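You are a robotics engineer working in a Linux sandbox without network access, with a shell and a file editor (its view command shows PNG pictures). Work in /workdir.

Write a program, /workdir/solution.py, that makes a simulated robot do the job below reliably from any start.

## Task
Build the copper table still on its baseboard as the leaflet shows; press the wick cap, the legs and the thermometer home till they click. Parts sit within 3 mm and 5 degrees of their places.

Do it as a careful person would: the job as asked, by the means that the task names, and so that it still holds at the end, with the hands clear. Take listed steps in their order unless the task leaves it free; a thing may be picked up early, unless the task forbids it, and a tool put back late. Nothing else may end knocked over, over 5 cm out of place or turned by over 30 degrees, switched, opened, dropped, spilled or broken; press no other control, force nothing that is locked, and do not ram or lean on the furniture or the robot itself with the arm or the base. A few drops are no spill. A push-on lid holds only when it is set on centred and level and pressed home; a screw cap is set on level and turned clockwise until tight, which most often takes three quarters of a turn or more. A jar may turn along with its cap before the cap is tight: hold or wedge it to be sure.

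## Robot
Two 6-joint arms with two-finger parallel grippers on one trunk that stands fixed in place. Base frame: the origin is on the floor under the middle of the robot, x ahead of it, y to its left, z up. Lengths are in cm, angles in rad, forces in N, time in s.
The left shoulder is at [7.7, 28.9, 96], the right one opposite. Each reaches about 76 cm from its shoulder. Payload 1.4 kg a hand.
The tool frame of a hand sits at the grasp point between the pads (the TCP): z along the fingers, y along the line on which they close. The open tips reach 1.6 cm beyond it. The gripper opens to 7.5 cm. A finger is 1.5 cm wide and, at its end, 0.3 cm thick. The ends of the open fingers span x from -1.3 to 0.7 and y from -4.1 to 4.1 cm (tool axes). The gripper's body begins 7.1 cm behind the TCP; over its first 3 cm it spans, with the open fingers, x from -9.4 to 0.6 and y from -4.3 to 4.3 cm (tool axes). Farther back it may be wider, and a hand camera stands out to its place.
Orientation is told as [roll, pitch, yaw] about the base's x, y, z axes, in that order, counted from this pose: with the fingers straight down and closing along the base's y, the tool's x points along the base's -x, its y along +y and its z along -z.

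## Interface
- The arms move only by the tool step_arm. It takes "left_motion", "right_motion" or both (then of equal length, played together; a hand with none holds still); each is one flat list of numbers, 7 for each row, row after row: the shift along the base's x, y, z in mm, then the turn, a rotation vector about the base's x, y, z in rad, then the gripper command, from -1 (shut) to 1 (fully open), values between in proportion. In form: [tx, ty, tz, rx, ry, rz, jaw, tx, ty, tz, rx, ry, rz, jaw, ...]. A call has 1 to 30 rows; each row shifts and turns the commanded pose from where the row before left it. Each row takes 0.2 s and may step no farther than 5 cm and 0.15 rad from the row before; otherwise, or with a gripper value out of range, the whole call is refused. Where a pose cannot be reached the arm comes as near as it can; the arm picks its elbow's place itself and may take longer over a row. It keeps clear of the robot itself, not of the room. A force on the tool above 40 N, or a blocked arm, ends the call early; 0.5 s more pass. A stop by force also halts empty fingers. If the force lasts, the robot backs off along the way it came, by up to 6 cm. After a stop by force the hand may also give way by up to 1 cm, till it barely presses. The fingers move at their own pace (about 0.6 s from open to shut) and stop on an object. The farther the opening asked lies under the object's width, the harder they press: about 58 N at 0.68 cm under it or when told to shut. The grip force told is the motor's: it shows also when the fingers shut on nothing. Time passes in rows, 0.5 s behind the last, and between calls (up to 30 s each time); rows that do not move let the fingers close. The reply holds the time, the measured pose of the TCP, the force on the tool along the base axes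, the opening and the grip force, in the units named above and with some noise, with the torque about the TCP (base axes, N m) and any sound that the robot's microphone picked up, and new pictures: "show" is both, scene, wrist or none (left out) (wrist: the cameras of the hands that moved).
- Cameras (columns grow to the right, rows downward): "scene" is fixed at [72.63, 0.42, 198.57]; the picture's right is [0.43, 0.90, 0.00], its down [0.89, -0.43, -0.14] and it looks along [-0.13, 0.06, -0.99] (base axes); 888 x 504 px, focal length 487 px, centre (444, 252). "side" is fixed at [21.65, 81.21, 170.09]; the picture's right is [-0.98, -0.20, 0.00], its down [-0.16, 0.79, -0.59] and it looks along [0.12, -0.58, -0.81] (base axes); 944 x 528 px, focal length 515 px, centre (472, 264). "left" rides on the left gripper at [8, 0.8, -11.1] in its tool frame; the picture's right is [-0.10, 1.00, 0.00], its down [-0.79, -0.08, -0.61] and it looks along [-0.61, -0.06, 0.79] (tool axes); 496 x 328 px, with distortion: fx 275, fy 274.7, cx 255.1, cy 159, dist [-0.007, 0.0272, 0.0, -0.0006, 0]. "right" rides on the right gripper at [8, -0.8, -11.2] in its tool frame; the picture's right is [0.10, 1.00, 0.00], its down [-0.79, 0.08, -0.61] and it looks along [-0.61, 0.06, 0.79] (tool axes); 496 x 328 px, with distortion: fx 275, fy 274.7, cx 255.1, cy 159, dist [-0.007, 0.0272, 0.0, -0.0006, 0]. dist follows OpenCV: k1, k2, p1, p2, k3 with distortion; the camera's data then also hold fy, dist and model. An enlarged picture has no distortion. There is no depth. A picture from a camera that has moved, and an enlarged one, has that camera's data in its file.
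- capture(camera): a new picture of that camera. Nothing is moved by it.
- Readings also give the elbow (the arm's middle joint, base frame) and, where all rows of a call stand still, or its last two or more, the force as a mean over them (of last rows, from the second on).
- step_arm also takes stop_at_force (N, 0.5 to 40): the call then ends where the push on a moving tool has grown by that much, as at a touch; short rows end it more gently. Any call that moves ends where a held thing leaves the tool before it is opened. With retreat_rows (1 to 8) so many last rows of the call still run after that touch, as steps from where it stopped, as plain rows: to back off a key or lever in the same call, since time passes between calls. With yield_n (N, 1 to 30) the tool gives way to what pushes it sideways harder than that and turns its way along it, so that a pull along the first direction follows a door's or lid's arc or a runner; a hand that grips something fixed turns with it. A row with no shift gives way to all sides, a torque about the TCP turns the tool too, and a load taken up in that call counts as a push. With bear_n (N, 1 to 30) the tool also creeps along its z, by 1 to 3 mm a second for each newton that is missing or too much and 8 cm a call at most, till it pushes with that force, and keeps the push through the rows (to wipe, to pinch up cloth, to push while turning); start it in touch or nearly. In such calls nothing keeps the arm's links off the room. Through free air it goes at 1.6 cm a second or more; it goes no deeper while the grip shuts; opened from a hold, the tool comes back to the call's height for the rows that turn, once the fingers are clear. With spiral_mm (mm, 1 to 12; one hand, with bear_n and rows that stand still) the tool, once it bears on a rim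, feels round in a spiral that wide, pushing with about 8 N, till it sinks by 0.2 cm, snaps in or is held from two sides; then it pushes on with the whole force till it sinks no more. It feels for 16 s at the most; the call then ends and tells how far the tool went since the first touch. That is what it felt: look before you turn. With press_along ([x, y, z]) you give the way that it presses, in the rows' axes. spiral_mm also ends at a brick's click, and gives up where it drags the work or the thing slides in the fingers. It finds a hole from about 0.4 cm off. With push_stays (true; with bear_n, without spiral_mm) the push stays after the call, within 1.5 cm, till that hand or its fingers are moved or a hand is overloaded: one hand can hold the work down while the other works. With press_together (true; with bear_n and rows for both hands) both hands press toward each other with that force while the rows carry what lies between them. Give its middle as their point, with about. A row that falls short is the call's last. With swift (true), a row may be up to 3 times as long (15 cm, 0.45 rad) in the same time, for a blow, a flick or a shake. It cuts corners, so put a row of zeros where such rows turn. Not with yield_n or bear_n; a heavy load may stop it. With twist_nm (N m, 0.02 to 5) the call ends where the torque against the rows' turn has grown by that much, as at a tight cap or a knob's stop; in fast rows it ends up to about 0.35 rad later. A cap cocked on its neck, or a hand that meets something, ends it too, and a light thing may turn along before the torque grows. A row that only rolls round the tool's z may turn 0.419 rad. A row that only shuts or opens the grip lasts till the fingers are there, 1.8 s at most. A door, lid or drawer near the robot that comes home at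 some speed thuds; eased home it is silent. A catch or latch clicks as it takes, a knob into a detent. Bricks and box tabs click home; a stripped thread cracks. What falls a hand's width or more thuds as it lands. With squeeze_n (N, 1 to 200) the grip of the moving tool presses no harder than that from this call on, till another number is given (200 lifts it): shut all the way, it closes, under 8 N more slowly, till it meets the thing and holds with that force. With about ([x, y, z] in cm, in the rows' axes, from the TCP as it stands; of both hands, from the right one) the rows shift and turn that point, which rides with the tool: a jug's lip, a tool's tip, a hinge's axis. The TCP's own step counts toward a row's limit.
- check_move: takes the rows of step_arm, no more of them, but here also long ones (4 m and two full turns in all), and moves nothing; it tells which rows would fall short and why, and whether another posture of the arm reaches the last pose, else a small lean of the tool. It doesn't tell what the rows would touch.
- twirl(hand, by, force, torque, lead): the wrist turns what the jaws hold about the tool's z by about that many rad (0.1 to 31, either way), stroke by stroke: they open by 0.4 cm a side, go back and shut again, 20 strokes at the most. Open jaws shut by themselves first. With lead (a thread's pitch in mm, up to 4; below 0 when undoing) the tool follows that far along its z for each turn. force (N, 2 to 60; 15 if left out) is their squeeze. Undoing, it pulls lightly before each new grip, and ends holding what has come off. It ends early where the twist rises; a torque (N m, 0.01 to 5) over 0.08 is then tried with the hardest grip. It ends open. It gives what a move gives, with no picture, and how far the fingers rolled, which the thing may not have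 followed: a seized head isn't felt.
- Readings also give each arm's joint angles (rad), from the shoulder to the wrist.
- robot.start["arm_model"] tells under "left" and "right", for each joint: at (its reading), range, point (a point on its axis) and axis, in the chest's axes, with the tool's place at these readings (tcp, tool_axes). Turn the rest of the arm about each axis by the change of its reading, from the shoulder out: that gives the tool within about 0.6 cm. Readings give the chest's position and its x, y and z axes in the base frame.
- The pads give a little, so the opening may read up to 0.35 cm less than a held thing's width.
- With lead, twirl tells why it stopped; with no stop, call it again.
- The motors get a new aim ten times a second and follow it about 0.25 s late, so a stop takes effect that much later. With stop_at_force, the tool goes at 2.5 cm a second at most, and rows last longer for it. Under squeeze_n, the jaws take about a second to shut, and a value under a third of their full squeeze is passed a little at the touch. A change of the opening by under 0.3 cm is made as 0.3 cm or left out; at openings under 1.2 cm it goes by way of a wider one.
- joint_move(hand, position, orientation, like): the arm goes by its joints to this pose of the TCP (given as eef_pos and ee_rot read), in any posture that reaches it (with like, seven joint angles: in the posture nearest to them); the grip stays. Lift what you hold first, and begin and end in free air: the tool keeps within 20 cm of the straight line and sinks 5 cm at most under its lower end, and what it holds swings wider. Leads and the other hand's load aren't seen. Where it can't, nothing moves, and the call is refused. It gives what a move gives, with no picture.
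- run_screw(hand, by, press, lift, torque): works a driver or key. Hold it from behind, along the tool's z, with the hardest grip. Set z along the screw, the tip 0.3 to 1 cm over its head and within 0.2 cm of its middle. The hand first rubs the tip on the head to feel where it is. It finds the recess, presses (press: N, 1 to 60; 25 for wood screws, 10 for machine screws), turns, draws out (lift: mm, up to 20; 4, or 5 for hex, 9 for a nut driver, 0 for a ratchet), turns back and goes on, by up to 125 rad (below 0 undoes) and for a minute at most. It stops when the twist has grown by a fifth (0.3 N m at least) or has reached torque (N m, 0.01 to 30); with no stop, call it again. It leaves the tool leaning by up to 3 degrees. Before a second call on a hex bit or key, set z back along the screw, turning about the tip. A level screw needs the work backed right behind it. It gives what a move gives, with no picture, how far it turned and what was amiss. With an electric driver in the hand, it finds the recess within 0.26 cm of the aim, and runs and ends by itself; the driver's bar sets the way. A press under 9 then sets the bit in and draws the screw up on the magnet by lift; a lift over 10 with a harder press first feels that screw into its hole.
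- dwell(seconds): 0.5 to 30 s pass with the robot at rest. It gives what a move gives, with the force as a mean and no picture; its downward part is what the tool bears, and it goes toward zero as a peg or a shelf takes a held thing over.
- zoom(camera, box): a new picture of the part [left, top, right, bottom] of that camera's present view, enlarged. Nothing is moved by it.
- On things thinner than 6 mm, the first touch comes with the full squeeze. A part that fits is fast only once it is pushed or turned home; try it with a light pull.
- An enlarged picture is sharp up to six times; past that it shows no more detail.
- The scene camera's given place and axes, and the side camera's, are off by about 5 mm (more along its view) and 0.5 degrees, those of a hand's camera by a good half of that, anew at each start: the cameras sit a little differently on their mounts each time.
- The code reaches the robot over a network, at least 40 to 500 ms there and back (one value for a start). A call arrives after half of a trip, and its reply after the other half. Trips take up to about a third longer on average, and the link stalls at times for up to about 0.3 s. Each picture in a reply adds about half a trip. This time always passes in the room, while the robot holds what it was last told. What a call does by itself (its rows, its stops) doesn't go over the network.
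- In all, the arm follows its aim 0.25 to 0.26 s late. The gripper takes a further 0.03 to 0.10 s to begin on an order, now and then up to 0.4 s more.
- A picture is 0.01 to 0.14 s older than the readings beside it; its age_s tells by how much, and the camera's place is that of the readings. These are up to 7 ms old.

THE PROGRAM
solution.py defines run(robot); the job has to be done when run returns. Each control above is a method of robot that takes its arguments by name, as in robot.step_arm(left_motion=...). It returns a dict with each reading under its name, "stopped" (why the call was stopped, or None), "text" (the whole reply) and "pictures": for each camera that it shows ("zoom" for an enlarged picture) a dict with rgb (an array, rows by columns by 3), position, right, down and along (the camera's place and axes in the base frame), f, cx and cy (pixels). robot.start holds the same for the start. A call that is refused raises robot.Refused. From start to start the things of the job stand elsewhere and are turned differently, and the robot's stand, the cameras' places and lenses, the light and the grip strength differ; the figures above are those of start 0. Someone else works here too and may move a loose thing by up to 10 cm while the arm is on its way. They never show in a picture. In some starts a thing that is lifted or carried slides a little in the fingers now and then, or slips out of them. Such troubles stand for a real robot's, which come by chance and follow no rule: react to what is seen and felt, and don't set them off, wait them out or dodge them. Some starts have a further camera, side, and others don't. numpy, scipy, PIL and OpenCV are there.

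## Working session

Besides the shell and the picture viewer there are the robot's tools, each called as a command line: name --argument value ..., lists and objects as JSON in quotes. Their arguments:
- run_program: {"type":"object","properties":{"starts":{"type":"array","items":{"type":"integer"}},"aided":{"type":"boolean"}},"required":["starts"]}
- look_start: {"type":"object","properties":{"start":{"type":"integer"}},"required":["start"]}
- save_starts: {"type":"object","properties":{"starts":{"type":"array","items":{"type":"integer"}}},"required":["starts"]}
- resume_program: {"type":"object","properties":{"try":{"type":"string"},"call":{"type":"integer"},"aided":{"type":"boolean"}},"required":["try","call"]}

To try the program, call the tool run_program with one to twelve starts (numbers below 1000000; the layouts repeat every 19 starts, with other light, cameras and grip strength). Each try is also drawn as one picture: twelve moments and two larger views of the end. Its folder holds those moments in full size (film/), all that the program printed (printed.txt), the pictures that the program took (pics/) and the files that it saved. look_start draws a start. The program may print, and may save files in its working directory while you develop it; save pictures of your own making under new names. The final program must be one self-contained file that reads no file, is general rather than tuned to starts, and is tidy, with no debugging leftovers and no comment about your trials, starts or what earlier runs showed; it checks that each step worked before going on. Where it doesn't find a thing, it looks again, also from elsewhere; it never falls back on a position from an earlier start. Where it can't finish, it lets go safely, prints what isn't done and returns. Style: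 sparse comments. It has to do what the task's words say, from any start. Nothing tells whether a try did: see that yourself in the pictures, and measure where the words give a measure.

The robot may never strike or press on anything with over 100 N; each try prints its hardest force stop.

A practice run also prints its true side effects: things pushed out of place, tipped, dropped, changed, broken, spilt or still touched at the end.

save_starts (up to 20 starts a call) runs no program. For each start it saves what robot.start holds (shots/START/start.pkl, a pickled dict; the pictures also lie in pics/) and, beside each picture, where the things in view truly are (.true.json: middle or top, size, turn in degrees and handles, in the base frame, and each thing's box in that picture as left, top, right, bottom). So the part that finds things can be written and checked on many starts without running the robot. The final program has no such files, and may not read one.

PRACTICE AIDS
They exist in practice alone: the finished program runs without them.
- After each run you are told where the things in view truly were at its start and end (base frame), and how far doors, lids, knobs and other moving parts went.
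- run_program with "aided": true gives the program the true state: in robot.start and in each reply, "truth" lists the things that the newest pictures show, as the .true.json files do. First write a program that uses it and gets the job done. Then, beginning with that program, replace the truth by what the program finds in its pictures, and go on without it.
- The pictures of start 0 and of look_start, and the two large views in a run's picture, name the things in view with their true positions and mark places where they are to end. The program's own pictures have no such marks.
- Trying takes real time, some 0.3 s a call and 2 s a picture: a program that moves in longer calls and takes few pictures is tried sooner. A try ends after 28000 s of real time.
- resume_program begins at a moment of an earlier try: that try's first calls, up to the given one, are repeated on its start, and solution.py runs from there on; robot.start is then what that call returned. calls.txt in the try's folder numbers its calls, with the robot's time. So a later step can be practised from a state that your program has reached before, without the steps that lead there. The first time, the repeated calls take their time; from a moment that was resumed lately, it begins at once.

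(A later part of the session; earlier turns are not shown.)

View /workdir/pics/m.jpg

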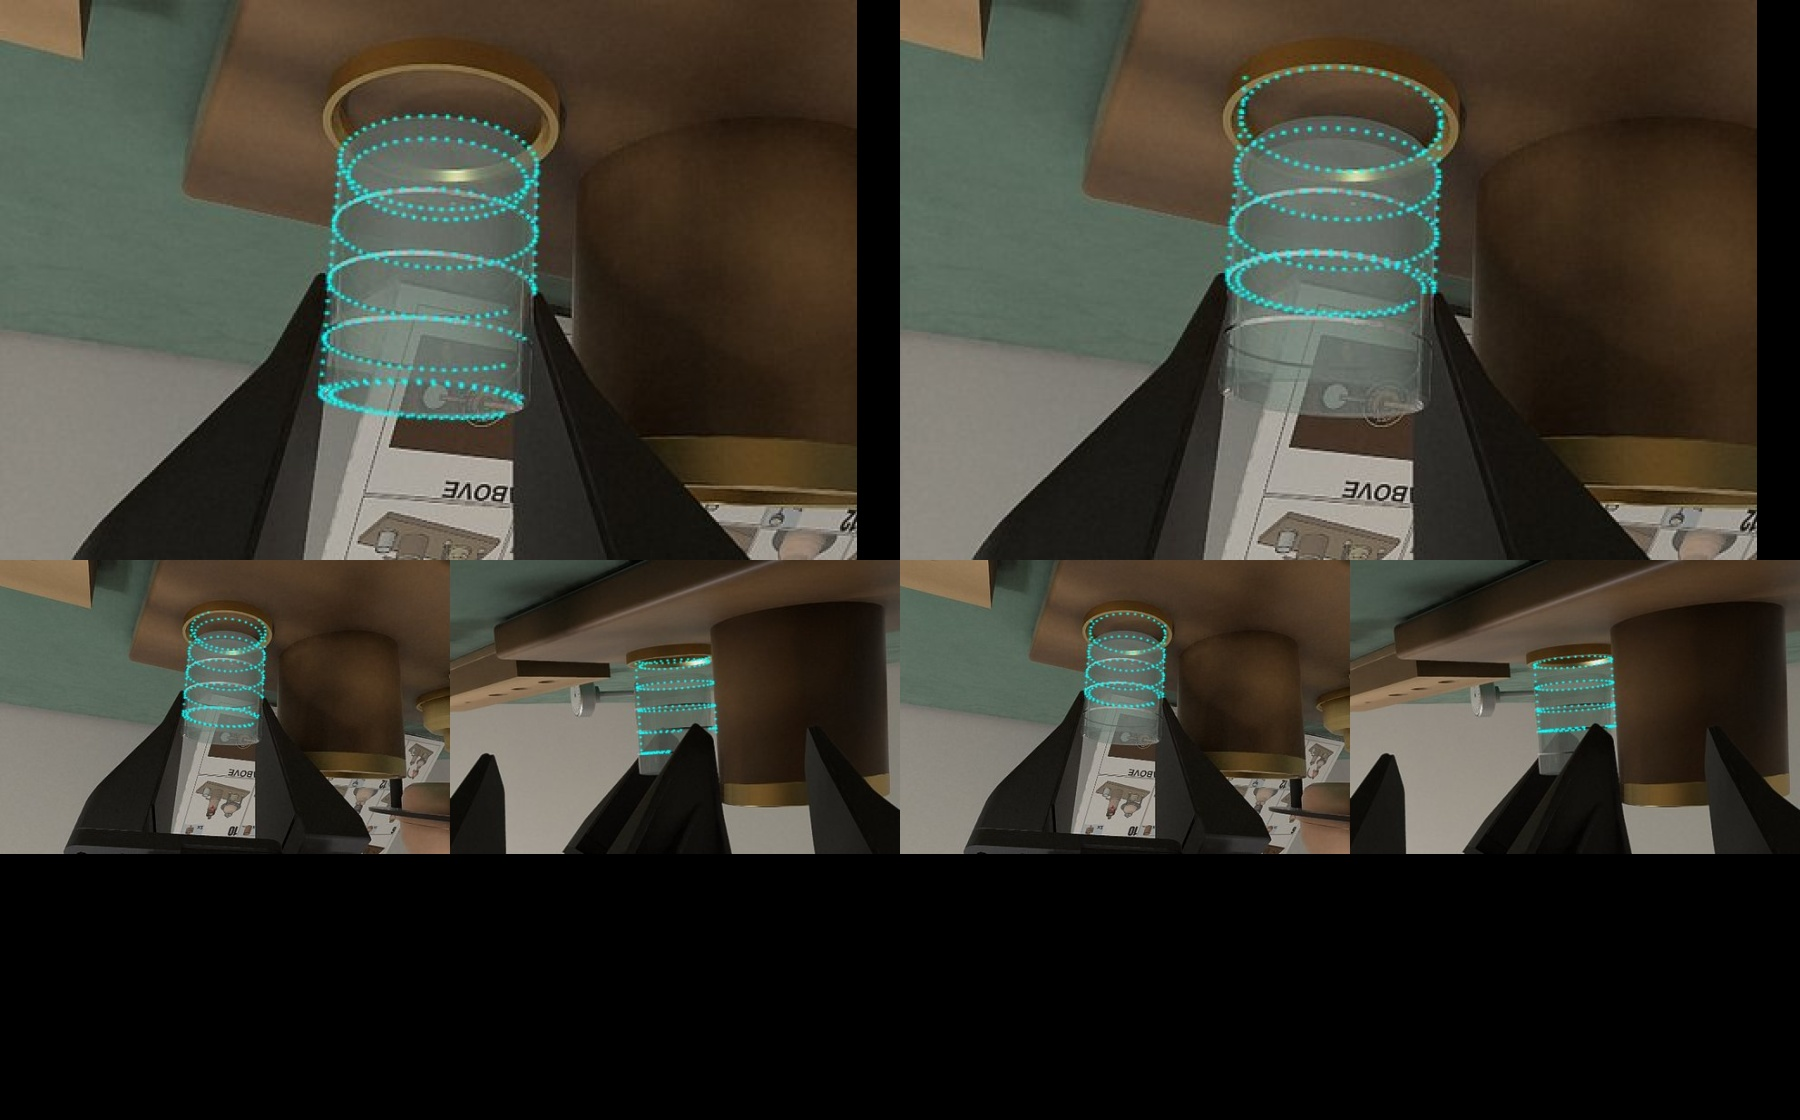

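```bash
cd /workdir; for s in 72 73 74 75 76 78 79; do echo "== $s"; grep -n "MISHAP\|END" runs/029_start$s/log.txt | cut -c1-120; done; cat src/b_shapes.py src/h_plan.py
```

```text
== 72
618:[537 1055s] MISHAP the right arm was stopped: stopped in row 1 (right hand): the held thing left the tool; the comma
1067:[935 1917s] END real 3065
== 73
969:[830 1296s] END real 2509
== 74
162:[145 229s] MISHAP the burner does not go in
1071:[885 1520s] MISHAP the fingers have not closed on the thermometer
1087:[908 1558s] MISHAP there is less room round the thermometer than it seemed
1099:[924 1592s] MISHAP the fingers have not closed on the thermometer
1116:[947 1633s] MISHAP there is less room round the thermometer than it seemed
1202:[1046 1808s] END real 3077
== 75
690:[601 962s] MISHAP there is no clear way for the left arm
1038:[913 1477s] END real 2788
== 76
693:[621 1170s] MISHAP there is no clear way for the right arm
704:[632 1200s] MISHAP the coil cannot be set in as it is held
720:[660 1265s] MISHAP the coil is not where it was
978:[901 1767s] END real 2948
== 78
613:[519 927s] MISHAP the cooler is not where it was
887:[785 1431s] END real 2580
== 79
99:[120 256s] MISHAP the cap cannot be set in as it is held
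108:[144 288s] MISHAP the cap is not where it was
1005:[913 1592s] END real 2776

# ---------------------------------------------------------------- solids: their outlines and what they hide

class Lathe:
    """A turned solid. Its (r, z) profile runs anticlockwise; `skip` lists corners that show no edge."""

    def __init__(self, profile, at=(0, 0), skip=(), lines=(), clear=False, notch=0.0):
        self.rz, self.at = np.array(profile, float), np.array([*at, 0.0])
        self.skip, self.lines, self.clear, self.notch = skip, lines, clear, notch
        self.d = np.roll(self.rz, -1, 0) - self.rz
        self.n = unit(self.d[:, ::-1] * [1, -1])

    def edges(self, eye, step):
        eye = eye - self.at
        rho, side = np.hypot(*eye[:2]), heading(eye)
        P, D = [], []

        def circle(r, z, keep):
            k = max(10, int(6.3 * r / step))
            a = (np.arange(k) + 0.5) * 2 * np.pi / k
            a = a[keep(rho * np.cos(a - side) - r, eye[2] - z) & (np.abs(wrap(a)) >= self.notch)]
            P.append(np.c_[r * np.cos(a), r * np.sin(a), np.full(len(a), z)])
            D.append(np.c_[-np.sin(a), np.cos(a), 0 * a])

        for i, ((r, z), d, n) in enumerate(zip(self.rz, self.d, self.n)):
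            m = self.n[i - 1]
            if r > 0 and i not in self.skip:
                join = np.logical_or if n @ m < 0.75 else np.logical_xor
                circle(r, z, lambda u, w: join(n[0] * u + n[1] * w > 0, m[0] * u + m[1] * w > 0) | self.clear)
            if n[0] > 1e-3 and r + d[0] / 2 > 0:
                c = (r - n[1] * (eye[2] - z) / n[0]) / (rho + 1e-9)
                k = int(norm(d) / step + 0.6)
                if abs(c) < 1 and k:
                    s = self.rz[i] + np.outer((np.arange(k) + 0.5) / k, d)
                    for a in (side + np.arccos(c), side - np.arccos(c)):
                        frame = np.array([[np.cos(a), np.sin(a), 0], EZ])
                        P.append(s @ frame)
                        D.append(np.tile(unit(d) @ frame, (k, 1)))
        for r, z in self.lines:
            circle(r, z, lambda u, w: (u > 0) | self.clear)
        return np.concatenate(P) + self.at, np.concatenate(D)

    def hides(self, P, eye):
        if self.clear:
            return np.zeros(len(P), bool)
        V, far, P = unit(eye - P), norm(eye - P, axis=1)[:, None], P - self.at
        (r, z), (dr, dz) = self.rz.T, self.d.T
        dz = np.where(np.abs(dz) < 1e-3, 1e-3, dz)
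        u, w = r + (P[:, 2:] - z) * dr / dz, V[:, 2:] * dr / dz
        a = (V[:, :2] ** 2).sum(1)[:, None] - w * w
        b = (V[:, :2] * P[:, :2]).sum(1)[:, None] - u * w
        disc = b * b - a * ((P[:, :2] ** 2).sum(1)[:, None] - u * u)
        hit = False
        for sign in (-1, 1):
            t = (sign * np.sqrt(np.abs(disc)) - b) / (a + 1e-12)
            s = (P[:, 2:] + t * V[:, 2:] - z) / dz
            hit = hit | (disc > 1e-9) & (t > 0.04) & (t < far) & (s >= 0) & (s <= 1) & (r + dr / 2 > 0)
        return hit.any(1)

    def surface(self, step):
        out = []
        for p, d, n in zip(self.rz, self.d, self.n):
            k = int(norm(d) / step) + 1
            for r, z in p + np.outer((np.arange(k) + 0.5) / k, d):
                a = np.linspace(0, 2 * np.pi, int(6.3 * r / step) + 3, endpoint=False) + z
                if r > 0:
                    out.append(np.c_[r * np.cos(a), r * np.sin(a), 0 * a + z])
        return np.concatenate(out) + self.at

    def pieces(self):
        a = np.arange(16) * np.pi / 8
        rings = [np.c_[r * np.cos(a), r * np.sin(a), 0 * a + z] + self.at for r, z in self.rz]
        return [np.r_[p, q] for p, q in zip(rings, rings[1:])]


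class Tube:
    def __init__(self, path, radius):
        self.p, self.r = np.array(path, float)[:-1], radius
        self.d = np.diff(path, axis=0)

    def axis(self, step):
        run = np.r_[0, np.cumsum(norm(self.d, axis=1))]
        s = np.arange(step / 2, run[-1], step)
        i = np.searchsorted(run, s) - 1
        D = unit(self.d[i])
        return self.p[i] + D * (s - run[i])[:, None], D

    def edges(self, eye, step):
        P, D = self.axis(step)
        side = np.cross(D, unit(eye - P))
        ok = norm(side, axis=1) > 0.45
        P, D, side = P[ok], D[ok], unit(side[ok]) * self.r
        return np.r_[P + side, P - side], np.r_[D, D]

    def hides(self, P, eye):
        V = unit(eye - P)
        vd, dd = V @ self.d.T, (self.d ** 2).sum(1)
        vw = V @ self.p.T - (V * P).sum(1)[:, None]
        dw = (self.p * self.d).sum(1) - P @ self.d.T
        s = np.clip((vd * vw - dw) / (dd - vd * vd + 1e-9), 0, 1)
        t = vw + s * vd
        ww = (self.p ** 2).sum(1) - 2 * P @ self.p.T + (P ** 2).sum(1)[:, None]
        between = (t > 0) & (t < norm(eye - P, axis=1)[:, None])
        return ((ww + 2 * s * dw + s * s * dd - t * t < (0.93 * self.r) ** 2) & between).any(1)

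    def surface(self, step):
        P = self.axis(step)[0]
        return np.concatenate([P + self.r * v for v in AXES])

    def pieces(self):
        return [np.r_[p + self.r * AXES, p + d + self.r * AXES] for p, d in zip(self.p, self.d)]


class Hull:
    """A convex solid; only the listed pairs of corners count as edges."""

    def __init__(self, corners, pairs=()):
        self.v, self.pairs = np.array(corners, float), pairs
        self.planes = np.unique(ConvexHull(self.v).equations.round(5), axis=0)

    def edges(self, eye, step):
        P, D = [np.zeros((0, 3))], [np.zeros((0, 3))]
        for i, j in self.pairs:
            d = self.v[j] - self.v[i]
            k = int(norm(d) / step) + 1
            P.append(self.v[i] + np.outer((np.arange(k) + 0.5) / k, d))
            D.append(np.tile(unit(d), (k, 1)))
        return np.concatenate(P), np.concatenate(D)

    def hides(self, P, eye):
        rate = (eye - P) @ self.planes[:, :3].T
        t = -(P @ self.planes[:, :3].T + self.planes[:, 3] + 0.01) / np.where(np.abs(rate) < 1e-9, 1e-9, rate)
        return np.where(rate < 0, t, 0).max(1) < np.where(rate >= 0, t, 1).min(1)

    def surface(self, step):
        out = []
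        for a, b, c in self.v[ConvexHull(self.v).simplices]:
            u, w = (np.linspace(0, 1, int(max(norm(p - a), norm(b - c)) / step) + 2) for p in (b, c))
            uw = np.array(list(itertools.product(u, w)))
            out.append(a + uw[uw.sum(1) < 1.001] @ [b - a, c - a])
        return np.concatenate(out)

    def pieces(self):
        return [self.v]


def box(lo, hi, edged=True):
    pairs = [(i, i + b) for i in range(8) for b in (1, 2, 4) if not i & b]
    return Hull(list(itertools.product(*zip(lo, hi))), pairs if edged else ())


def hoop(inner, outer, low, high, at=(0, 0), **more):
    return Lathe([(inner, low), (outer, low), (outer, high), (inner, high)], at, **more)


def thinned(P, step):
    return P[np.unique((P / step).round() @ [1e8, 1e4, 1], return_index=True)[1]]


class Shape:
    def __init__(self, *solids, grain=0.3, black=False):
        self.solids, self.black = solids, black
        self.cloud = thinned(np.concatenate([s.surface(grain) for s in solids]), grain)
        self.points = thinned(self.cloud, 2.5 * grain)
        self.centre = (self.cloud.min(0) + self.cloud.max(0)) / 2
        self.radius = norm(self.cloud - self.centre, axis=1).max() + 0.3

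    def hides(self, T, P, eye):
        P, eye = apply(inv(T), P), apply(inv(T), eye)
        near = norm(np.cross(self.centre - P, unit(eye - P)), axis=1) < self.radius
        out = np.zeros(len(P), bool)
        if near.any():
            out[near] = np.any([s.hides(P[near], eye) for s in self.solids], 0)
        return out

    def edges(self, T, eye, step):
        P, D = map(np.concatenate, zip(*(s.edges(apply(inv(T), eye), step) for s in self.solids)))
        P, D = apply(T, P), D @ T[:3, :3].T
        seen = ~self.hides(T, P, eye)
        return P[seen], D[seen]


# ---------------------------------------------------------------- the steps, and how each part is held

# on, at: its seat; gates: the heights over the seat at which it enters something; play: how far aside it may be then;
# turns: in how many turned ways it fits (36 for round parts); click: the push (N) to allow for;
# pads: (height on its axis, width there, cost) of the places to grip it
Part = collections.namedtuple("Part", "on at gates play turns click squeeze pads")
KIT = {
    "burner": Part("baseboard", (BURNER_X, 0, BOARD_TOP), [0.62], 0.11, 36, 0, 200, [(2.0, 5.2, 0)]),
    "cap": Part("burner", (0, 0, 2.76), [0.84], 0.06, 36, 14, 200, [(1.4, 2.7, 0)]),
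    "leg": Part("baseboard", (BURNER_X, 0, BOARD_TOP), [1.41], 0.06, 36, 20, 200, [(5, 1, 0), (6.5, 1, 0.1), (8, 1, 0.3)]),
    "ring": Part("baseboard", (BURNER_X, 0, BOARD_TOP + 9), [1.0], 0.13, 3, 0, 200, [(0.45, 2.3, 0)]),
    "boiler": Part("ring", (0, 0, -2.2), [2.55], 0.1, 36, 0, 200, [(8.15, 5, 0)]),
    "sieve": Part("boiler", (0, 0, 5.38), [3.1], 0.1, 36, 0, 200, [(5.1, 1.27, 0)]),
    "glass": Part("baseboard", (GLASS_X, 0, BOARD_TOP), [0.52], 0.11, 36, 0, 25, [(3.4, 3.8, 0)]),
    "cooler": Part("baseboard", (PEDESTAL_X, 0, 8.03), [0.84], 0.06, 1, 0, 200, [(5, 5.74, 0), (6.6, 5.74, 0.1)]),
    "coil": Part("cooler", (0, 0, 0.3), [7.5, 5, 1.6], 0.1, 36, 0, 200, [(9, 1.88, 0), (4.8, 5.3, 2), (0.9, 0.56, 3)]),
    "head": Part("boiler", (0, 0, 7.7), [3.3, 1.3], 0.07, 1, 0, 200, [(8.7, 2.16, 0)]),
    "thermometer": Part("head", (0, 0, 5.62), [3.67], 0.08, 36, 18, 200, [(5, 3.6, 0), (2.6, 0.47, 2)]),
}
# Further pads for a part that has fallen over, each with its distance from the axis.
SPARE = {"burner": [(1, 5.2, 0.5, 0)], "sieve": [(1.9, 4.58, 1, 0)], "head": [(2.2, 0.91, 2, 13)], "leg": [(2, 1, 1, 0)]}
# A tight part is pressed straight first, then rocked by so many degrees.
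SWAYS = {"thermometer": [0, 2, 3, 2, 4], "leg": [0, 1.5], "cap": [0, 1.5]}
Plan = collections.namedtuple("Plan", "cost arm hold width")
TURNS = spin(np.arange(36) * 10 * DEG)
NO_PLAN = Plan(np.inf, None, None, None)
LOOSE = 1.4


@functools.lru_cache
def holds(kind, tumbled):
    """Tool poses in a part's frame, by hold and by turn about its axis; the widths and costs of the holds."""
    lies, found = kind in ("coil", "thermometer"), []
    leans, handiest = (np.arange(-180, 180, 8), 80 if lies else 40) if lies or tumbled else (np.arange(-24, 100, 8), 12)
    points = [(-0.3, -5.65), (-0.3, 5.65)] if kind == "ring" else [(0, 0)]
    pads = [(*pad, 0) for pad in KIT[kind].pads] + SPARE.get(kind, []) * tumbled
    for (z, width, cost, aside), lean, (x, y) in itertools.product(pads, leans, points):
        R = tool(0, lean * DEG)
        ways = [(0 * EZ, 0), (-0.55 * R[:, 2], 0.8)][:1 + (lies or tumbled)]
        if kind == "ring" or kind == "leg" and tumbled:
            # What lies flat on the table is pinched with the very corners of the fingertips.
            up = EZ if kind == "ring" else -np.sign(R[0, 2]) * EX
            ways = [ways[0], (up * (np.abs(up @ R) @ [0.7, 0, 1] - 0.35), 3)]
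        # A lying leg may be met aslant: the closing fingers swing it round.
        slants = (0, -0.5, 0.5) if kind == "leg" and tumbled and lean % 24 == 12 else (0,)
        found += [(pose(aside * EX) @ TURNS @ pose([x, y, z], rot(slant * EX)) @ pose(shy - R @ PAD, R), width,
                   cost + more + abs(lean - handiest) / 80 + 8 * abs(slant)) for slant in slants for shy, more in ways[slant != 0:]]
    if kind == "thermometer":
        found += [(TURNS @ pose(5 * EZ - 2.45 * R[:, 2], R), 1.03, 2) for R in tool(0, 0, [-90 * DEG, 90 * DEG])]
    return tuple(map(np.array, zip(*found)))


def holds_between(part, *poses):
    return holds(part.kind, bool(min(T[2, 2] for T in poses) < 0.95))


def opening(width):
    return np.minimum(width + LOOSE, OPEN)


def failed(arm, q):
    """How often a step has gone wrong in about this posture."""
    return sum(np.abs(q - bad).max(-1) < 0.3 for bad in arm.shunned)


def effort(arm, room, T, width, wanted=True, push=0):
    """How awkward each tool pose is for an arm: infinite where it is out of reach or has no room."""
    q, slack = arm.solve(T)
    cost = 7 * np.maximum(0.18 - slack, 0) + 0.3 * np.abs(q[..., 4]) + 0.1 * np.abs(q[..., 5])
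    cost = np.where((slack > 0.025) & wanted, cost + 1.5 * failed(arm, q), np.inf)
    ok = np.isfinite(cost)
    if push and ok.any():
        aims = arm.pressing(q[ok], push)
        free = (aims > LOW + [0, 0, CRANK + 0.1, 0, 0, 0]).all(1) & (aims < HIGH).all(1) & (trunk_gap(arm, aims) > 0.3)
        cost[ok] += np.where(free, 2 * np.abs(aims - q[ok]).max(1), np.inf)
        ok = np.isfinite(cost)
    if room is not None and ok.any():
        fingers, rest, _ = room.gaps(arm, q[ok], np.broadcast_to(width, ok.shape)[ok]).T
        crowd = 2.5 * np.maximum(0.65 - fingers, 0) + 0.6 * np.maximum(1.6 - rest, 0)
        cost[ok] += np.where((fingers > 0.08) & (rest > 0.1), crowd, np.inf)
    return cost


def best_turn(cost, turns):
    """For each hold, the least cost among the turns that leave a part looking the same."""
    return np.tile(cost.reshape(*cost.shape[:-1], turns, -1).min(-2), turns)


def way_out(arm, room, T, width, rise):
    """The shift that takes open fingers clear of a part, if there is one and the hand can also rise."""
    back = -T[:3, 2]
    ways = unit([back, 2 * back + EZ, back + EZ, back + 2.5 * EZ, EZ, back - 0.4 * EZ, EZ]) * np.r_[np.full(6, 4.5), rise][:, None]
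    q, slack = arm.solve(shifted(T, ways[:, None] * np.linspace(0.2, 1, 5)[:, None]))
    gaps = room.gaps(arm, q, width)
    score = np.minimum(gaps[..., 0], 0.6).mean(1) + 0.3 * gaps[:, -1, :2].min(1) - 0.02 * np.arange(7)
    ok = (slack.min(1) > 0.01) & (gaps[..., :2].min((1, 2)) > 0.05)
    if slack[-1].min() > 0.01 and gaps[-1, :, 1].min() > 0.05 and ok[:-1].any():
        return ways[np.argmax(np.where(ok, score, -9)[:-1])]


SIGHT = unit([-0.4, 0, 0.92])


def vantages(arm, room, point, ranges, lowest=0):
    """Postures with room to spare from which a hand's camera has the point in clear view, and where that camera is."""
    yaw, lean, far = np.reshape(np.meshgrid(np.arange(24) * 15 * DEG, np.arange(-12, 73, 12) * DEG, ranges), (3, -1))
    R = tool(yaw, lean)
    eye = point - R @ SIGHT * far[:, None]
    T = pose(eye - R @ arm.mount[:3, 3], R)
    q, slack = arm.solve(T)
    ok = (slack > 0.1) & (np.minimum(T[:, 2, 3], eye[:, 2] - 2) > lowest)
    ok[ok] = room.gaps(arm, q[ok], arm.jaw).min(-1) > 1.9
    return q[ok], eye[ok]
```

```bash
cd /workdir; sed -n '1060,1130p' runs/029_start74/log.txt | cut -c1-150; echo; sed -n '32,165p' runs/029_start74/log.txt | grep -v "seek\|trim" | cut -c1-120
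```

```text
[870 1476s]     seek#630 register sieve score 0.53 n 854 strain 0.0 [ 0.1  0.2 -0.2 -0.   0.   0. ]
[870 1476s]     seek#631 seat head score 0.46 n 695 strain 0.6 [0.2 0.5 1.3 0.  0.4 0.2]
[872 1495s] SEATED [ 0.5 -1.5 -0.6 -1.8  0.1  0. ]
[875 1495s]   glance leaf 0.91 base 0.65 bloc 0.90 ring 0.74 boil 0.67 head 0.59 cool 0.59 siev 0.66 burn 0.57 cap 0.00 coil 0.48 ther 0.46 leg 0.00 l
[877 1495s] STEP thermometer 0 real 2658 cpu 504 mem 247
[877 1495s]   choose thermometer inf
[877 1495s]   detour thermometer 5.01 [32.5   0.33 75.8   0.  ]
[879 1511s]     seek#632 spot thermometer score 0.36 n 142 strain 4.3 [-7.4 -3.3 -1.8  0.  -0.   1.4]
[882 1514s]     seek#633 spot thermometer score 0.33 n 124 strain 3.7 [-0.4 -0.2 -2.2 -0.1  0.   1.3]
[883 1517s]    trim [ 0.6 -0.2  0.4  0.1 -0.3 -0.6]
[885 1520s]   !! take the fingers have not closed on the thermometer
[885 1520s] MISHAP the fingers have not closed on the thermometer
[886 1522s]   recovered [(3.48, None), (2.4, None)]
[890 1527s]   glance leaf 0.91 base 0.65 bloc 0.90 ring 0.74 boil 0.67 head 0.59 cool 0.59 siev 0.66 burn 0.57 cap 0.00 coil 0.47 **ther 0.46 leg 0.00
[891 1527s]     seek#634 register baseboard score 0.61 n 1591 strain 1.0 [-1.2  0.9  4.4  0.3  0.1 -0. ]
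[904 1552s]     seek#635 examine thermometer score 0.64 n 100 strain 0.4 [ 2.6 -1.5 -7.1  0.1 -0.   1.2]
[904 1552s]     seek#636 examine thermometer score 0.47 n 104 strain 4.5 [ 1.7 -3.7 -7.9 -5.6 -0.6  2. ]
[904 1552s]     seek#637 examine thermometer score 0.48 n 105 strain 2.4 [ 1.  -2.1 -4.2 -3.9 -1.6  0.8]
[904 1552s]     seek#638 examine thermometer score 0.30 n 94 strain 6.5 [-0.6  5.  -5.2  5.2  1.8  4.9]
[904 1552s]     seek#639 examine thermometer score 0.33 n 95 strain 6.4 [-0.5  4.2 -5.4  6.1  2.5  3.4]
[904 1552s]     seek#640 examine thermometer score 0.19 n 100 strain 2.0 [  6.8 -11.4 -23.7   0.2  -0.9  -0.4]
[904 1552s]   examined thermometer True [ 60.51 -16.79  75.79   0.4   -0.91   0.  ]
[904 1552s]   find thermometer scene Changes sure 0 [ 60.51 -16.79  75.79   0.  ]
[906 1552s] STEP thermometer 1 real 2723 cpu 524 mem 265
[906 1552s]   choose thermometer 3.43 right lean 108 z 5.0
[908 1558s]     seek#641 spot thermometer score 0.53 n 175 strain 13.2 [-1.4 -0.7 -5.4 -0.   0.  -0.7]
[908 1558s]   !! take there is less room round the thermometer than it seemed
[908 1558s] MISHAP there is less room round the thermometer than it seemed
[908 1558s]   recovered [(3.48, None), (4.97, None)]
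[913 1565s]   glance leaf 0.87 base 0.67 bloc 0.90 ring 0.73 boil 0.69 head 0.64 cool 0.57 siev 0.66 burn 0.57 cap 0.00 coil 0.48 ther 0.55 leg 0.00 l
[915 1565s] STEP thermometer 2 real 2737 cpu 526 mem 265
[915 1565s]   choose thermometer inf
[915 1565s]   detour thermometer 5.04 [32.5   0.33 75.8   0.  ]
[917 1580s]     seek#642 spot thermometer score 0.55 n 81 strain 1.0 [-3.2 -3.2  0.5  1.   0.1  0.6]
[919 1582s]     seek#643 spot thermometer score 0.53 n 65 strain 1.2 [-0.5  0.2 -1.1  1.   0.1  0.7]
[920 1585s]    trim [ 2.7  2.1  0.6  0.  -0.2 -0.1]
[921 1587s]    trim [2.  0.5 0.5 0.1 0.2 0.6]
[922 1589s]    trim [ 0.6 -1.  -1.3  0.2  0.8  0.4]
[924 1592s]   !! take the fingers have not closed on the thermometer
[924 1592s] MISHAP the fingers have not closed on the thermometer
[925 1594s]   recovered [(3.48, None), (2.4, None)]
[929 1599s]   glance leaf 0.87 base 0.67 bloc 0.90 ring 0.73 boil 0.68 head 0.63 cool 0.57 siev 0.66 burn 0.57 cap 0.00 coil 0.48 **ther 0.55 leg 0.00
[930 1599s]     seek#644 register baseboard score 0.61 n 1587 strain 0.0 [-0.   0.1  0.3  0.   0.   0. ]
[943 1626s]     seek#645 examine thermometer score 0.57 n 100 strain 1.0 [ 5.3  0.5 -8.  -0.8  0.1  0. ]
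[943 1626s]     seek#646 examine thermometer score 0.54 n 101 strain 2.3 [  6.6  -0.8 -11.2  -3.3   0.5  -0.4]
[943 1626s]     seek#647 examine thermometer score 0.31 n 77 strain 5.0 [ 13.6  -2.2 -24.6   0.3  -0.    0.1]
[943 1626s]     seek#648 examine thermometer score 0.34 n 95 strain 4.8 [ 2.3  1.  -2.9  6.3 -0.1  2.6]
[943 1626s]     seek#649 examine thermometer score 0.42 n 80 strain 1.6 [ 1.3  3.3 -3.9  4.5 -0.8  1. ]
[943 1626s]     seek#650 examine thermometer score 0.19 n 130 strain 1.4 [ 5.  -3.1 -7.   2.7  1.1  0.5]
[943 1626s]   examined thermometer True [ 68.73 -16.2   75.8   -0.01  -1.    -0.  ]
[943 1626s]   find thermometer scene Changes sure 0 [ 68.73 -16.2   75.8   -0.  ]
[945 1626s] STEP thermometer 3 real 2802 cpu 547 mem 265
[945 1626s]   choose thermometer 3.65 right lean 92 z 5.0
[945 1626s]   detour thermometer 3.62 [ 30.67 -15.5   75.8    0.  ]
[947 1633s]     seek#651 spot thermometer score 0.47 n 201 strain 13.5 [-4.2 -2.3 -5.3  0.  -0.  -0.6]
[947 1633s]   !! take there is less room round the thermometer than it seemed
[947 1633s] MISHAP there is less room round the thermometer than it seemed
[947 1633s]   recovered [(3.48, None), (4.97, None)]
[952 1640s]   glance leaf 0.87 base 0.67 bloc 0.90 ring 0.72 boil 0.70 head 0.64 cool 0.57 siev 0.66 burn 0.57 cap 0.00 coil 0.48 ther 0.45 leg 0.00 l
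[954 1640s] STEP thermometer 4 real 2820 cpu 551 mem 265
[954 1640s]   choose thermometer inf
[954 1640s]   detour thermometer 5.13 [32.5   0.33 75.8   0.  ]
[956 1656s]     seek#652 spot thermometer score 0.45 n 185 strain 0.4 [-2.3 -1.5  0.2 -0.5  0.1  0.5]
[958 1660s]    trim [ 1.2 -1.8 -0.3  0.1 -0.1 -0.1]
[959 1660s]     seek#653 spot thermometer score 0.41 n 204 strain 0.8 [-0.5 -0.7 -1.  -0.1 -0.   0. ]
[960 1662s]    trim [ 1.1 -0.9  3.1  0.2  0.3  0.1]
[961 1664s]    trim [-0.7 -0.2 -0.3  0.4  0.8  0.3]
[964 1667s]     seek#654 gauge thermometer score 0.50 n 130 strain 1.0 [ 0.4 -0.5  1.4  1.1 -1.1  0.5]
[964 1667s]   took thermometer w 1.19 local [-3.  -0.6 -1.4 -0.7 -1.7  0.3]
[966 1672s]     seek#655 gauge thermometer score 0.57 n 128 strain 1.9 [ 2.2  1.5 -4.3  1.2 -0.4 -0.4]
[966 1672s]   carried thermometer w 1.19 lean 9

[56 105s]   find rest scene Survey UNSURE 0.3 [62.   37.37 74.84  1.  ]
[58 105s] STEP burner 1 real 438 cpu 96 mem 247
[58 105s]   detour thermometer 5.02 [32.5   0.33 75.8   0.  ]
[58 105s]   detour thermometer 5.71 [ 33.67 -43.5   75.8    0.  ]
[58 105s]   choose burner 0.25 left lean 8 z 2.0
[68 140s]    lower True 0.3 F [-1.0, 1.2, 0.3]
[71 144s]   took burner w 5.08 local [-2.9  0.2 -5.   0.  -0.   0.2]
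[73 146s]   carried burner w 5.08 lean 8
[75 155s]   post right
[77 155s]    measure [ 0.2  1.6 24.1  0.1 -0.1  0.1]
[81 160s]    measure [-0.2  0.2 10.7  0.1  0.6  0. ]
[84 164s]    lower True 1.07 F [-5.9, 1.3, 1.3]
[86 164s]    measure [-0.5  0.3  3.7 -0.2  0.9  0. ]
[86 164s]   enter True
[87 167s]    bear 3 dev [ 0.6  0.5  1.3 -0.3 -0.2  0.2] F [-0.5, 0.5, 5.8] [-0.12, 0.13, -0.03] lean 9
[88 169s]    bear 0 dev [ 0.3 -0.1  1.7 -0.1 -0.2  0. ] F [5.2, -2.1, 0.1] [-0.02, 0.06, -0.02] lean 9
[90 169s]    measure [-0.5  0.2  3.5 -1.1 -0.4  0.1]
[90 169s]   pressed False
[93 171s]    measure [-1.7  0.5 12.4 -0.2 -0.1  0.1]
[97 178s]    measure [-0.6  0.1 10.2 -0.4 -0.4  0.1]
[100 182s]    lower True 1.02 F [2.9, -1.1, -0.8]
[102 182s]    measure [ 0.9 -0.6  5.6 -0.8 -0.5  0.2]
[103 185s]    bear 3 dev [-1.   0.2 -2.7  0.1  0.4 -0. ] F [-4.7, 2.1, 0.6] [0.03, -0.06, -0.02] lean 9
[105 185s]    measure [ 0.3 -0.3  3.5 -0.9 -0.3  0.2]
[105 185s]   enter True
[106 188s]    bear 3 dev [ 0.1 -0.1  1.5 -0.5 -0.2  0.2] F [-2.1, 2.3, 3.4] [-0.17, 0.09, -0.02] lean 8
[107 189s]    bear 0 dev [ 0.3 -0.3  1.3 -0.   0.1 -0. ] F [1.6, -1.3, -2.0] [0.01, -0.01, 0.0] lean 9
[109 189s]    measure [ 0.5 -0.5  3.6 -0.6  0.2  0.2]
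[109 189s]   pressed False
[111 194s]   post right
[113 194s]    measure [-1.2  0.1 16.5 -0.2  0.5  0.2]
[116 198s]    measure [ 0.2 -0.3 13.2 -0.3 -0.3  0.1]
[120 204s]    lower False 1.32 F [-2.0, 0.0, -0.4]
[122 204s]    measure [ 2.6 -0.9  7.5 -0.6 -1.   0.1]
[123 206s]    bear 3 dev [-0.8  0.3 -3.5 -0.  -0.  -0. ] F [1.5, -0.7, 3.0] [-0.1, 0.07, 0.02] lean 10
[125 206s]    measure [ 1.5 -0.6  3.9 -0.7 -0.9  0.1]
[126 209s]    bear 3 dev [-0.2  0.  -0.7 -0.  -0.1 -0. ] F [2.8, -1.3, 3.5] [-0.07, 0.11, -0.01] lean 10
[126 209s]   enter False
[129 210s]    measure [ 0.9 -0.3 18.7 -0.6 -1.   0.2]
[134 218s]    measure [ 0.5  0.  15.1  0.2 -0.  -0.1]
[138 223s]    lower True 1.51 F [-0.8, 0.0, 3.5]
[140 223s]    measure [ 0.2 -0.2  4.   0.  -0.2 -0.2]
[141 226s]    bear 3 dev [-0.5 -0.  -1.3 -0.1 -0.1  0. ] F [-0.7, -0.3, 4.9] [-0.06, 0.1, 0.0] lean 8
[143 226s]    measure [ 0.4 -0.3  4.1 -0.1 -0.5 -0.1]
[144 228s]    bear 3 dev [ 0.3 -0.1  0.4 -0.  -0.   0. ] F [0.0, -0.5, 5.4] [-0.1, 0.09, 0.02] lean 9
[144 228s]   enter False
[145 229s]   !! seat the burner does not go in
[145 229s] MISHAP the burner does not go in
[147 232s]   recovered [(5.08, 'burner'), (7.5, None)]
[152 242s]   glance leaf 0.86 base 0.71 bloc 0.87 ring 0.74 boil 0.70 head 0.68 cool 0.69 siev 0.75 burn 0.60 cap 0.64 c
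[154 242s] STEP burner 2 real 651 cpu 133 mem 247
```

```bash
cd /workdir; cat src/f_arm.py
```

```text
# ---------------------------------------------------------------- cameras and arms

# For each joint: the dead band of its friction and the slack of its gears (rad), and its stiffness (N m / rad).
FRICTION = np.array([2.2, 11, 4.2, 2.8, 2.8, 2.8]) * 1e-3
SLACK = np.array([2.4, 0.5, 0.3, 0.2, 0.5, 0.7]) * 1e-3
STIFF = np.array([76, 76, 76, 11, 9.5, 9.5])
OPEN = 7.5


class Mishap(Exception):
    """A step did not go as meant."""


class Link:
    """The robot, its newest readings and the clicks that it has heard."""

    def __init__(self, robot):
        self.robot, self.start, self.readings, self.clicks = robot, robot.start, dict(robot.start), 0

    def call(self, control, **arguments):
        try:
            reply = getattr(self.robot, control)(**arguments)
        except self.robot.Refused as refusal:
            raise Mishap("a call was refused: %s" % refusal)
        self.clicks += any(line.startswith("heard") and ("snap" in line or "click" in line) for line in reply["text"].splitlines())
        if control == "step_arm":
            self.readings.update(reply)
        return reply


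class Camera:
    """A fixed camera; `drift` corrects its given place."""

    def __init__(self, link, name):
        self.link, self.name, self.drift, self.before = link, name, np.eye(4), None
        self.lens = View(link.start["pictures"][name])

    def placed(self, given=None):
        return self.drift @ self.lens.T

    def zoom(self, lo, hi):
        pic = self.link.call("zoom", camera=self.name, box=[int(x) for x in (*lo, *hi)])["pictures"]["zoom"]
        return View(pic, self.placed(camera_pose(pic)))

    def look(self, point, radius):
        """An enlarged picture of the room round a point."""
        lens, p = self.lens, apply(inv(self.placed()), point)
        depth = max(p[2], 1.0)
        half = lens.size * np.clip(radius * lens.f * norm(p) / depth ** 2 / lens.size[1], 1 / 12, 0.5)
        middle = np.clip(lens.c + lens.f * p[:2] / depth, half, lens.size - half)
        return self.zoom(middle - half, middle + half)

    def whole(self):
        pic = self.link.call("capture", camera=self.name)["pictures"][self.name]
        return View(pic, self.placed(camera_pose(pic)))

    def mosaic(self, whole):
        """The whole view again, pieced together from nine enlarged pictures."""
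        rgb, f, c = cv2.resize(whole.rgb, None, fx=3, fy=3, interpolation=cv2.INTER_CUBIC), 3 * whole.f, 3 * whole.c + 1
        for corner in itertools.product(range(3), repeat=2):
            lo, hi = whole.size * corner // 3, whole.size * np.add(corner, 1) // 3
            tile, patch = self.zoom(lo, hi), rgb[3 * lo[1]:3 * hi[1], 3 * lo[0]:3 * hi[0]]
            M = np.c_[f / tile.f * np.eye(2), c - f / tile.f * tile.c - 3 * lo]
            sharp = cv2.warpAffine(tile.rgb, M, patch.shape[1::-1], flags=cv2.INTER_CUBIC, borderMode=cv2.BORDER_REPLICATE)
            light, own = (cv2.blur(np.float32(image), (41, 41), borderType=cv2.BORDER_REFLECT) + 4 for image in (patch, sharp))
            patch[:] = np.clip(sharp * light / own + 0.5, 0, 255)
        return View(dict(rgb=rgb, f=f, cx=c[0] + 0.5, cy=c[1] + 0.5), whole.T)


def sag(q):
    """How far the links bend under their own weight, unseen by the motors."""
    upper, fore, hand = np.moveaxis(np.sin(np.cumsum(q[..., 1:4], -1) - [0, CRANK, CRANK]), -1, 0)
    sideways = 0.3 * np.sin(q[..., 4]) * np.cos(q[..., 1:4].sum(-1) - CRANK)
    return DEG * np.stack([0 * hand, 0.43 * upper + 0.26 * (fore - 1), 0.36 * (fore - 1) + 0.15 * hand, 0.6 * hand, sideways, 0 * hand], -1)


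class Arm(Camera):
    """Works in true poses: `bias`, `mount` and `drift` correct what the motors and the camera's data tell.

    `lead` is how far each joint's command is ahead of its motor, `loose` how far its link is.
    """

    def __init__(self, link, name):
        super().__init__(link, name)
        self.jaw, self.stand, self.load, self.refuge, self.shunned = OPEN, np.eye(4), None, None, []
        self.bias, self.lead, self.loose = np.zeros((3, 6))
        self.mount = self.given_mount = inv(read_pose(link.start, name)) @ self.lens.T

    def motors(self, given=None):
        read = read_pose(self.link.readings, self.name) if given is None else given @ inv(self.given_mount)
        return inverse(self.name, read)[0]

    def true(self, raw):
        return raw + self.bias + sag(raw)

    def raw(self, q):
        return q - self.bias - sag(q - self.bias)

    @property
    def q(self):
        return self.true(self.motors() + self.loose)

    @property
    def T(self):
        return self.drift @ forward(self.name, self.q)

    @property
    def width(self):
        return self.link.readings[self.name + "_grip_width"]

    def placed(self, given=None):
        return self.drift @ forward(self.name, self.true(self.motors(given) + self.loose)) @ self.mount

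    def solve(self, T):
        q, slack = inverse(self.name, inv(self.drift) @ T)
        raw = self.raw(q)
        stretch = np.minimum(slack + 0.02, (raw[..., 2] - CRANK - 0.12) / 4)
        return q, np.minimum(stretch, np.minimum(raw - LOW, HIGH - raw).min(-1))

    def send(self, aims, **options):
        """One row for each set of joint commands; tells whether the robot took them all as given."""
        taken = True
        for i in range(0, len(aims), 30):
            before, part = self.motors(), aims[i:i + 30]
            poses = forward(self.name, np.vstack([before + self.lead, part]))
            rows = np.c_[gap(poses[:-1], poses[1:]) * [10, 10, 10, 1, 1, 1], np.full(len(part), self.jaw / 3.75 - 1)]
            reply = self.link.call("step_arm", **{self.name + "_motion": rows.ravel().tolist()}, **options)
            self.loose = np.clip(self.loose + before - self.motors(), -SLACK, SLACK)
            self.lead = np.zeros(6) if reply["stopped"] else part[-1] - self.motors()
            if reply["stopped"]:
                raise Mishap("the %s arm was stopped: %s" % (self.name, reply["stopped"]))
            if "leant on" in reply["text"]:
                raise Mishap("the %s arm has touched something" % self.name)
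            taken &= "out of reach" not in reply["text"]
        return taken

    def steer(self, aim, pace=0.02):
        start = self.motors() + self.lead
        return self.send(np.linspace(start, aim, int(np.abs(aim - start).max() / pace) + 3)[1:])

    def settle(self, before):
        """After a move in free air, a joint that has turned is led by just its dead band."""
        moved = self.motors() - before
        self.lead = np.where(np.abs(moved) > 0.0035, FRICTION * np.sign(moved), np.clip(self.lead, -FRICTION, FRICTION))

    def play(self, path, free=True):
        """One row for each posture; a joint that turns back is first led across its dead band."""
        path, band, before = np.vstack([self.q, path]), FRICTION + SLACK, self.motors()
        sides = [np.clip((self.lead - self.loose) / band, -1, 1)]
        for d in np.diff(path, axis=0):
            sides.append(np.clip(sides[-1] + d / 0.003, -1, 1))
        if (np.abs(self.lead) > 0.035).any():
            self.steer(before + FRICTION * sides[0])
        self.send((self.raw(path) + band * np.array(sides))[1:])
        if free:
            self.settle(before)
            far = np.ptp(path, axis=0) > 0.03
            self.loose, self.lead = np.where(far, -SLACK * sides[-1], self.loose), np.where(far, FRICTION * sides[-1], self.lead)

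    def line(self, T, free=True):
        start = self.T
        d = gap(start, T)
        n = int(max(norm(d[:3]) / 1.0, norm(d[3:]) / 0.06)) + 1
        q, slack = self.solve(np.array([nudged(start, d * (i + 1) / n) for i in range(n)]))
        if slack.min() < -0.03:
            raise Mishap("a pose is out of the %s arm's reach" % self.name)
        self.play(q, free)

    def trim(self, T, point=PAD):
        """A fine move for a point of the tool; a joint that would bring more doubt than gain stays still."""
        weights, before = 1 / np.r_[0.03, 0.03, 0.1, np.full(3, 0.45 * DEG)], self.motors()
        J, miss = (rates(self.name, self.q, point) * weights).T, gap(self.T @ pose(point), T @ pose(point)) * weights
        used = np.array(list(itertools.product((0, 1), repeat=6)))
        d = np.linalg.pinv(J * used[:, None]) @ miss * used
        aims = np.where(used, self.loose + d + (FRICTION + SLACK) * np.sign(d), 0.6 * self.lead)
        doubt = used * norm(J, axis=0) * (0.0003 + 0.15 * np.abs(aims - d - self.lead))
        self.steer(before + aims[np.argmin(((d @ J.T - miss) ** 2 + doubt ** 2).sum(1))], 0.003)
        self.settle(before)

    def reach(self, T, within=0.1, tries=4):
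        """Goes straight to a pose, then takes out what the soft joints leave."""
        for i in range(tries):
            off = norm(gap(self.T, T) * [1, 1, 0.7, 8, 8, 8])
            if off > within * (1 + 0.4 * i):
                self.line(T) if off > 0.6 else self.trim(T)
                if norm(self.link.readings[self.name + "_contact_force"]) > 20:
                    raise Mishap("the %s hand has met something" % self.name)

    def lower(self, depth, step):
        """Goes straight down in short steps; tells whether nothing held the hand up."""
        start = self.T
        for down in np.linspace(0, depth, int(abs(depth) / step) + 2)[1:]:
            self.line(shifted(start, -down * EZ), False)
            if self.T[2, 3] - start[2, 3] + down > 0.6:
                return False
        return True

    def pressing(self, q, force):
        """The commands that push straight down: each joint is led on by as much as its share of the force bends it."""
        bend = rates(self.name, q, PAD)[..., 2] * -force / 100 / STIFF
        return self.raw(q) + bend + np.clip(bend, -FRICTION, FRICTION)

    def bear(self, T, force):
        return self.steer(self.pressing(self.solve(T)[0], force))

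    def stroke(self, T, force, sway):
        """Pushes down firmly for a moment, rocking the hand by some degrees, and lets off again."""
        rise = [self.pressing(self.solve(T)[0], f) for f in np.linspace(3, force, int(force / 2.5))]
        rocked = [nudged(T, sway * DEG * np.r_[0, 0, 0, np.cos(a), np.sin(a), 0]) for a in np.arange(8 if sway else 2) * 45 * DEG]
        return self.send([*rise[1:], *self.pressing(self.solve(np.array(rocked))[0], force), *rise[::-1]])

    def relax(self):
        """Takes off whatever push the hand's readings show."""
        for _ in range(5):
            force, torque = (np.array(self.link.readings[self.name + key]) for key in ("_contact_force", "_torque"))
            if norm(force) < 7:
                break
            self.lead = -rates(self.name, self.q, np.zeros(3)) @ np.r_[force / 100, torque] / STIFF
            self.steer(self.motors() + 0.25 * self.lead)
        self.lead = np.zeros(6)

    def follow(self, postures):
        """Goes through the postures, easing into and out of each."""
        path, u = [self.q], np.linspace(0, 1, 40)
        for q in postures:
            T = forward(self.name, path[-1] + np.outer(u, q - path[-1]))
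            d = gap(T[:-1], T[1:])
            rows = np.r_[0, np.cumsum(np.maximum(norm(d[:, :3], axis=1) / 4.0, norm(d[:, 3:], axis=1) / 0.12))]
            pace = np.r_[0.4, np.ones(int(rows[-1])), 0.45, 0.15]
            path += list(path[-1] + np.outer(np.interp(np.cumsum(pace) / pace.sum() * rows[-1], rows, u), q - path[-1]))
        self.play(path[1:])

    def grip(self, width, **options):
        self.jaw = float(np.clip(width, 0, OPEN))
        self.send(np.tile(self.motors() + self.lead, (4, 1)), **options)
        if self.load is None:
            self.lead = np.clip(self.lead, -FRICTION, FRICTION)
```

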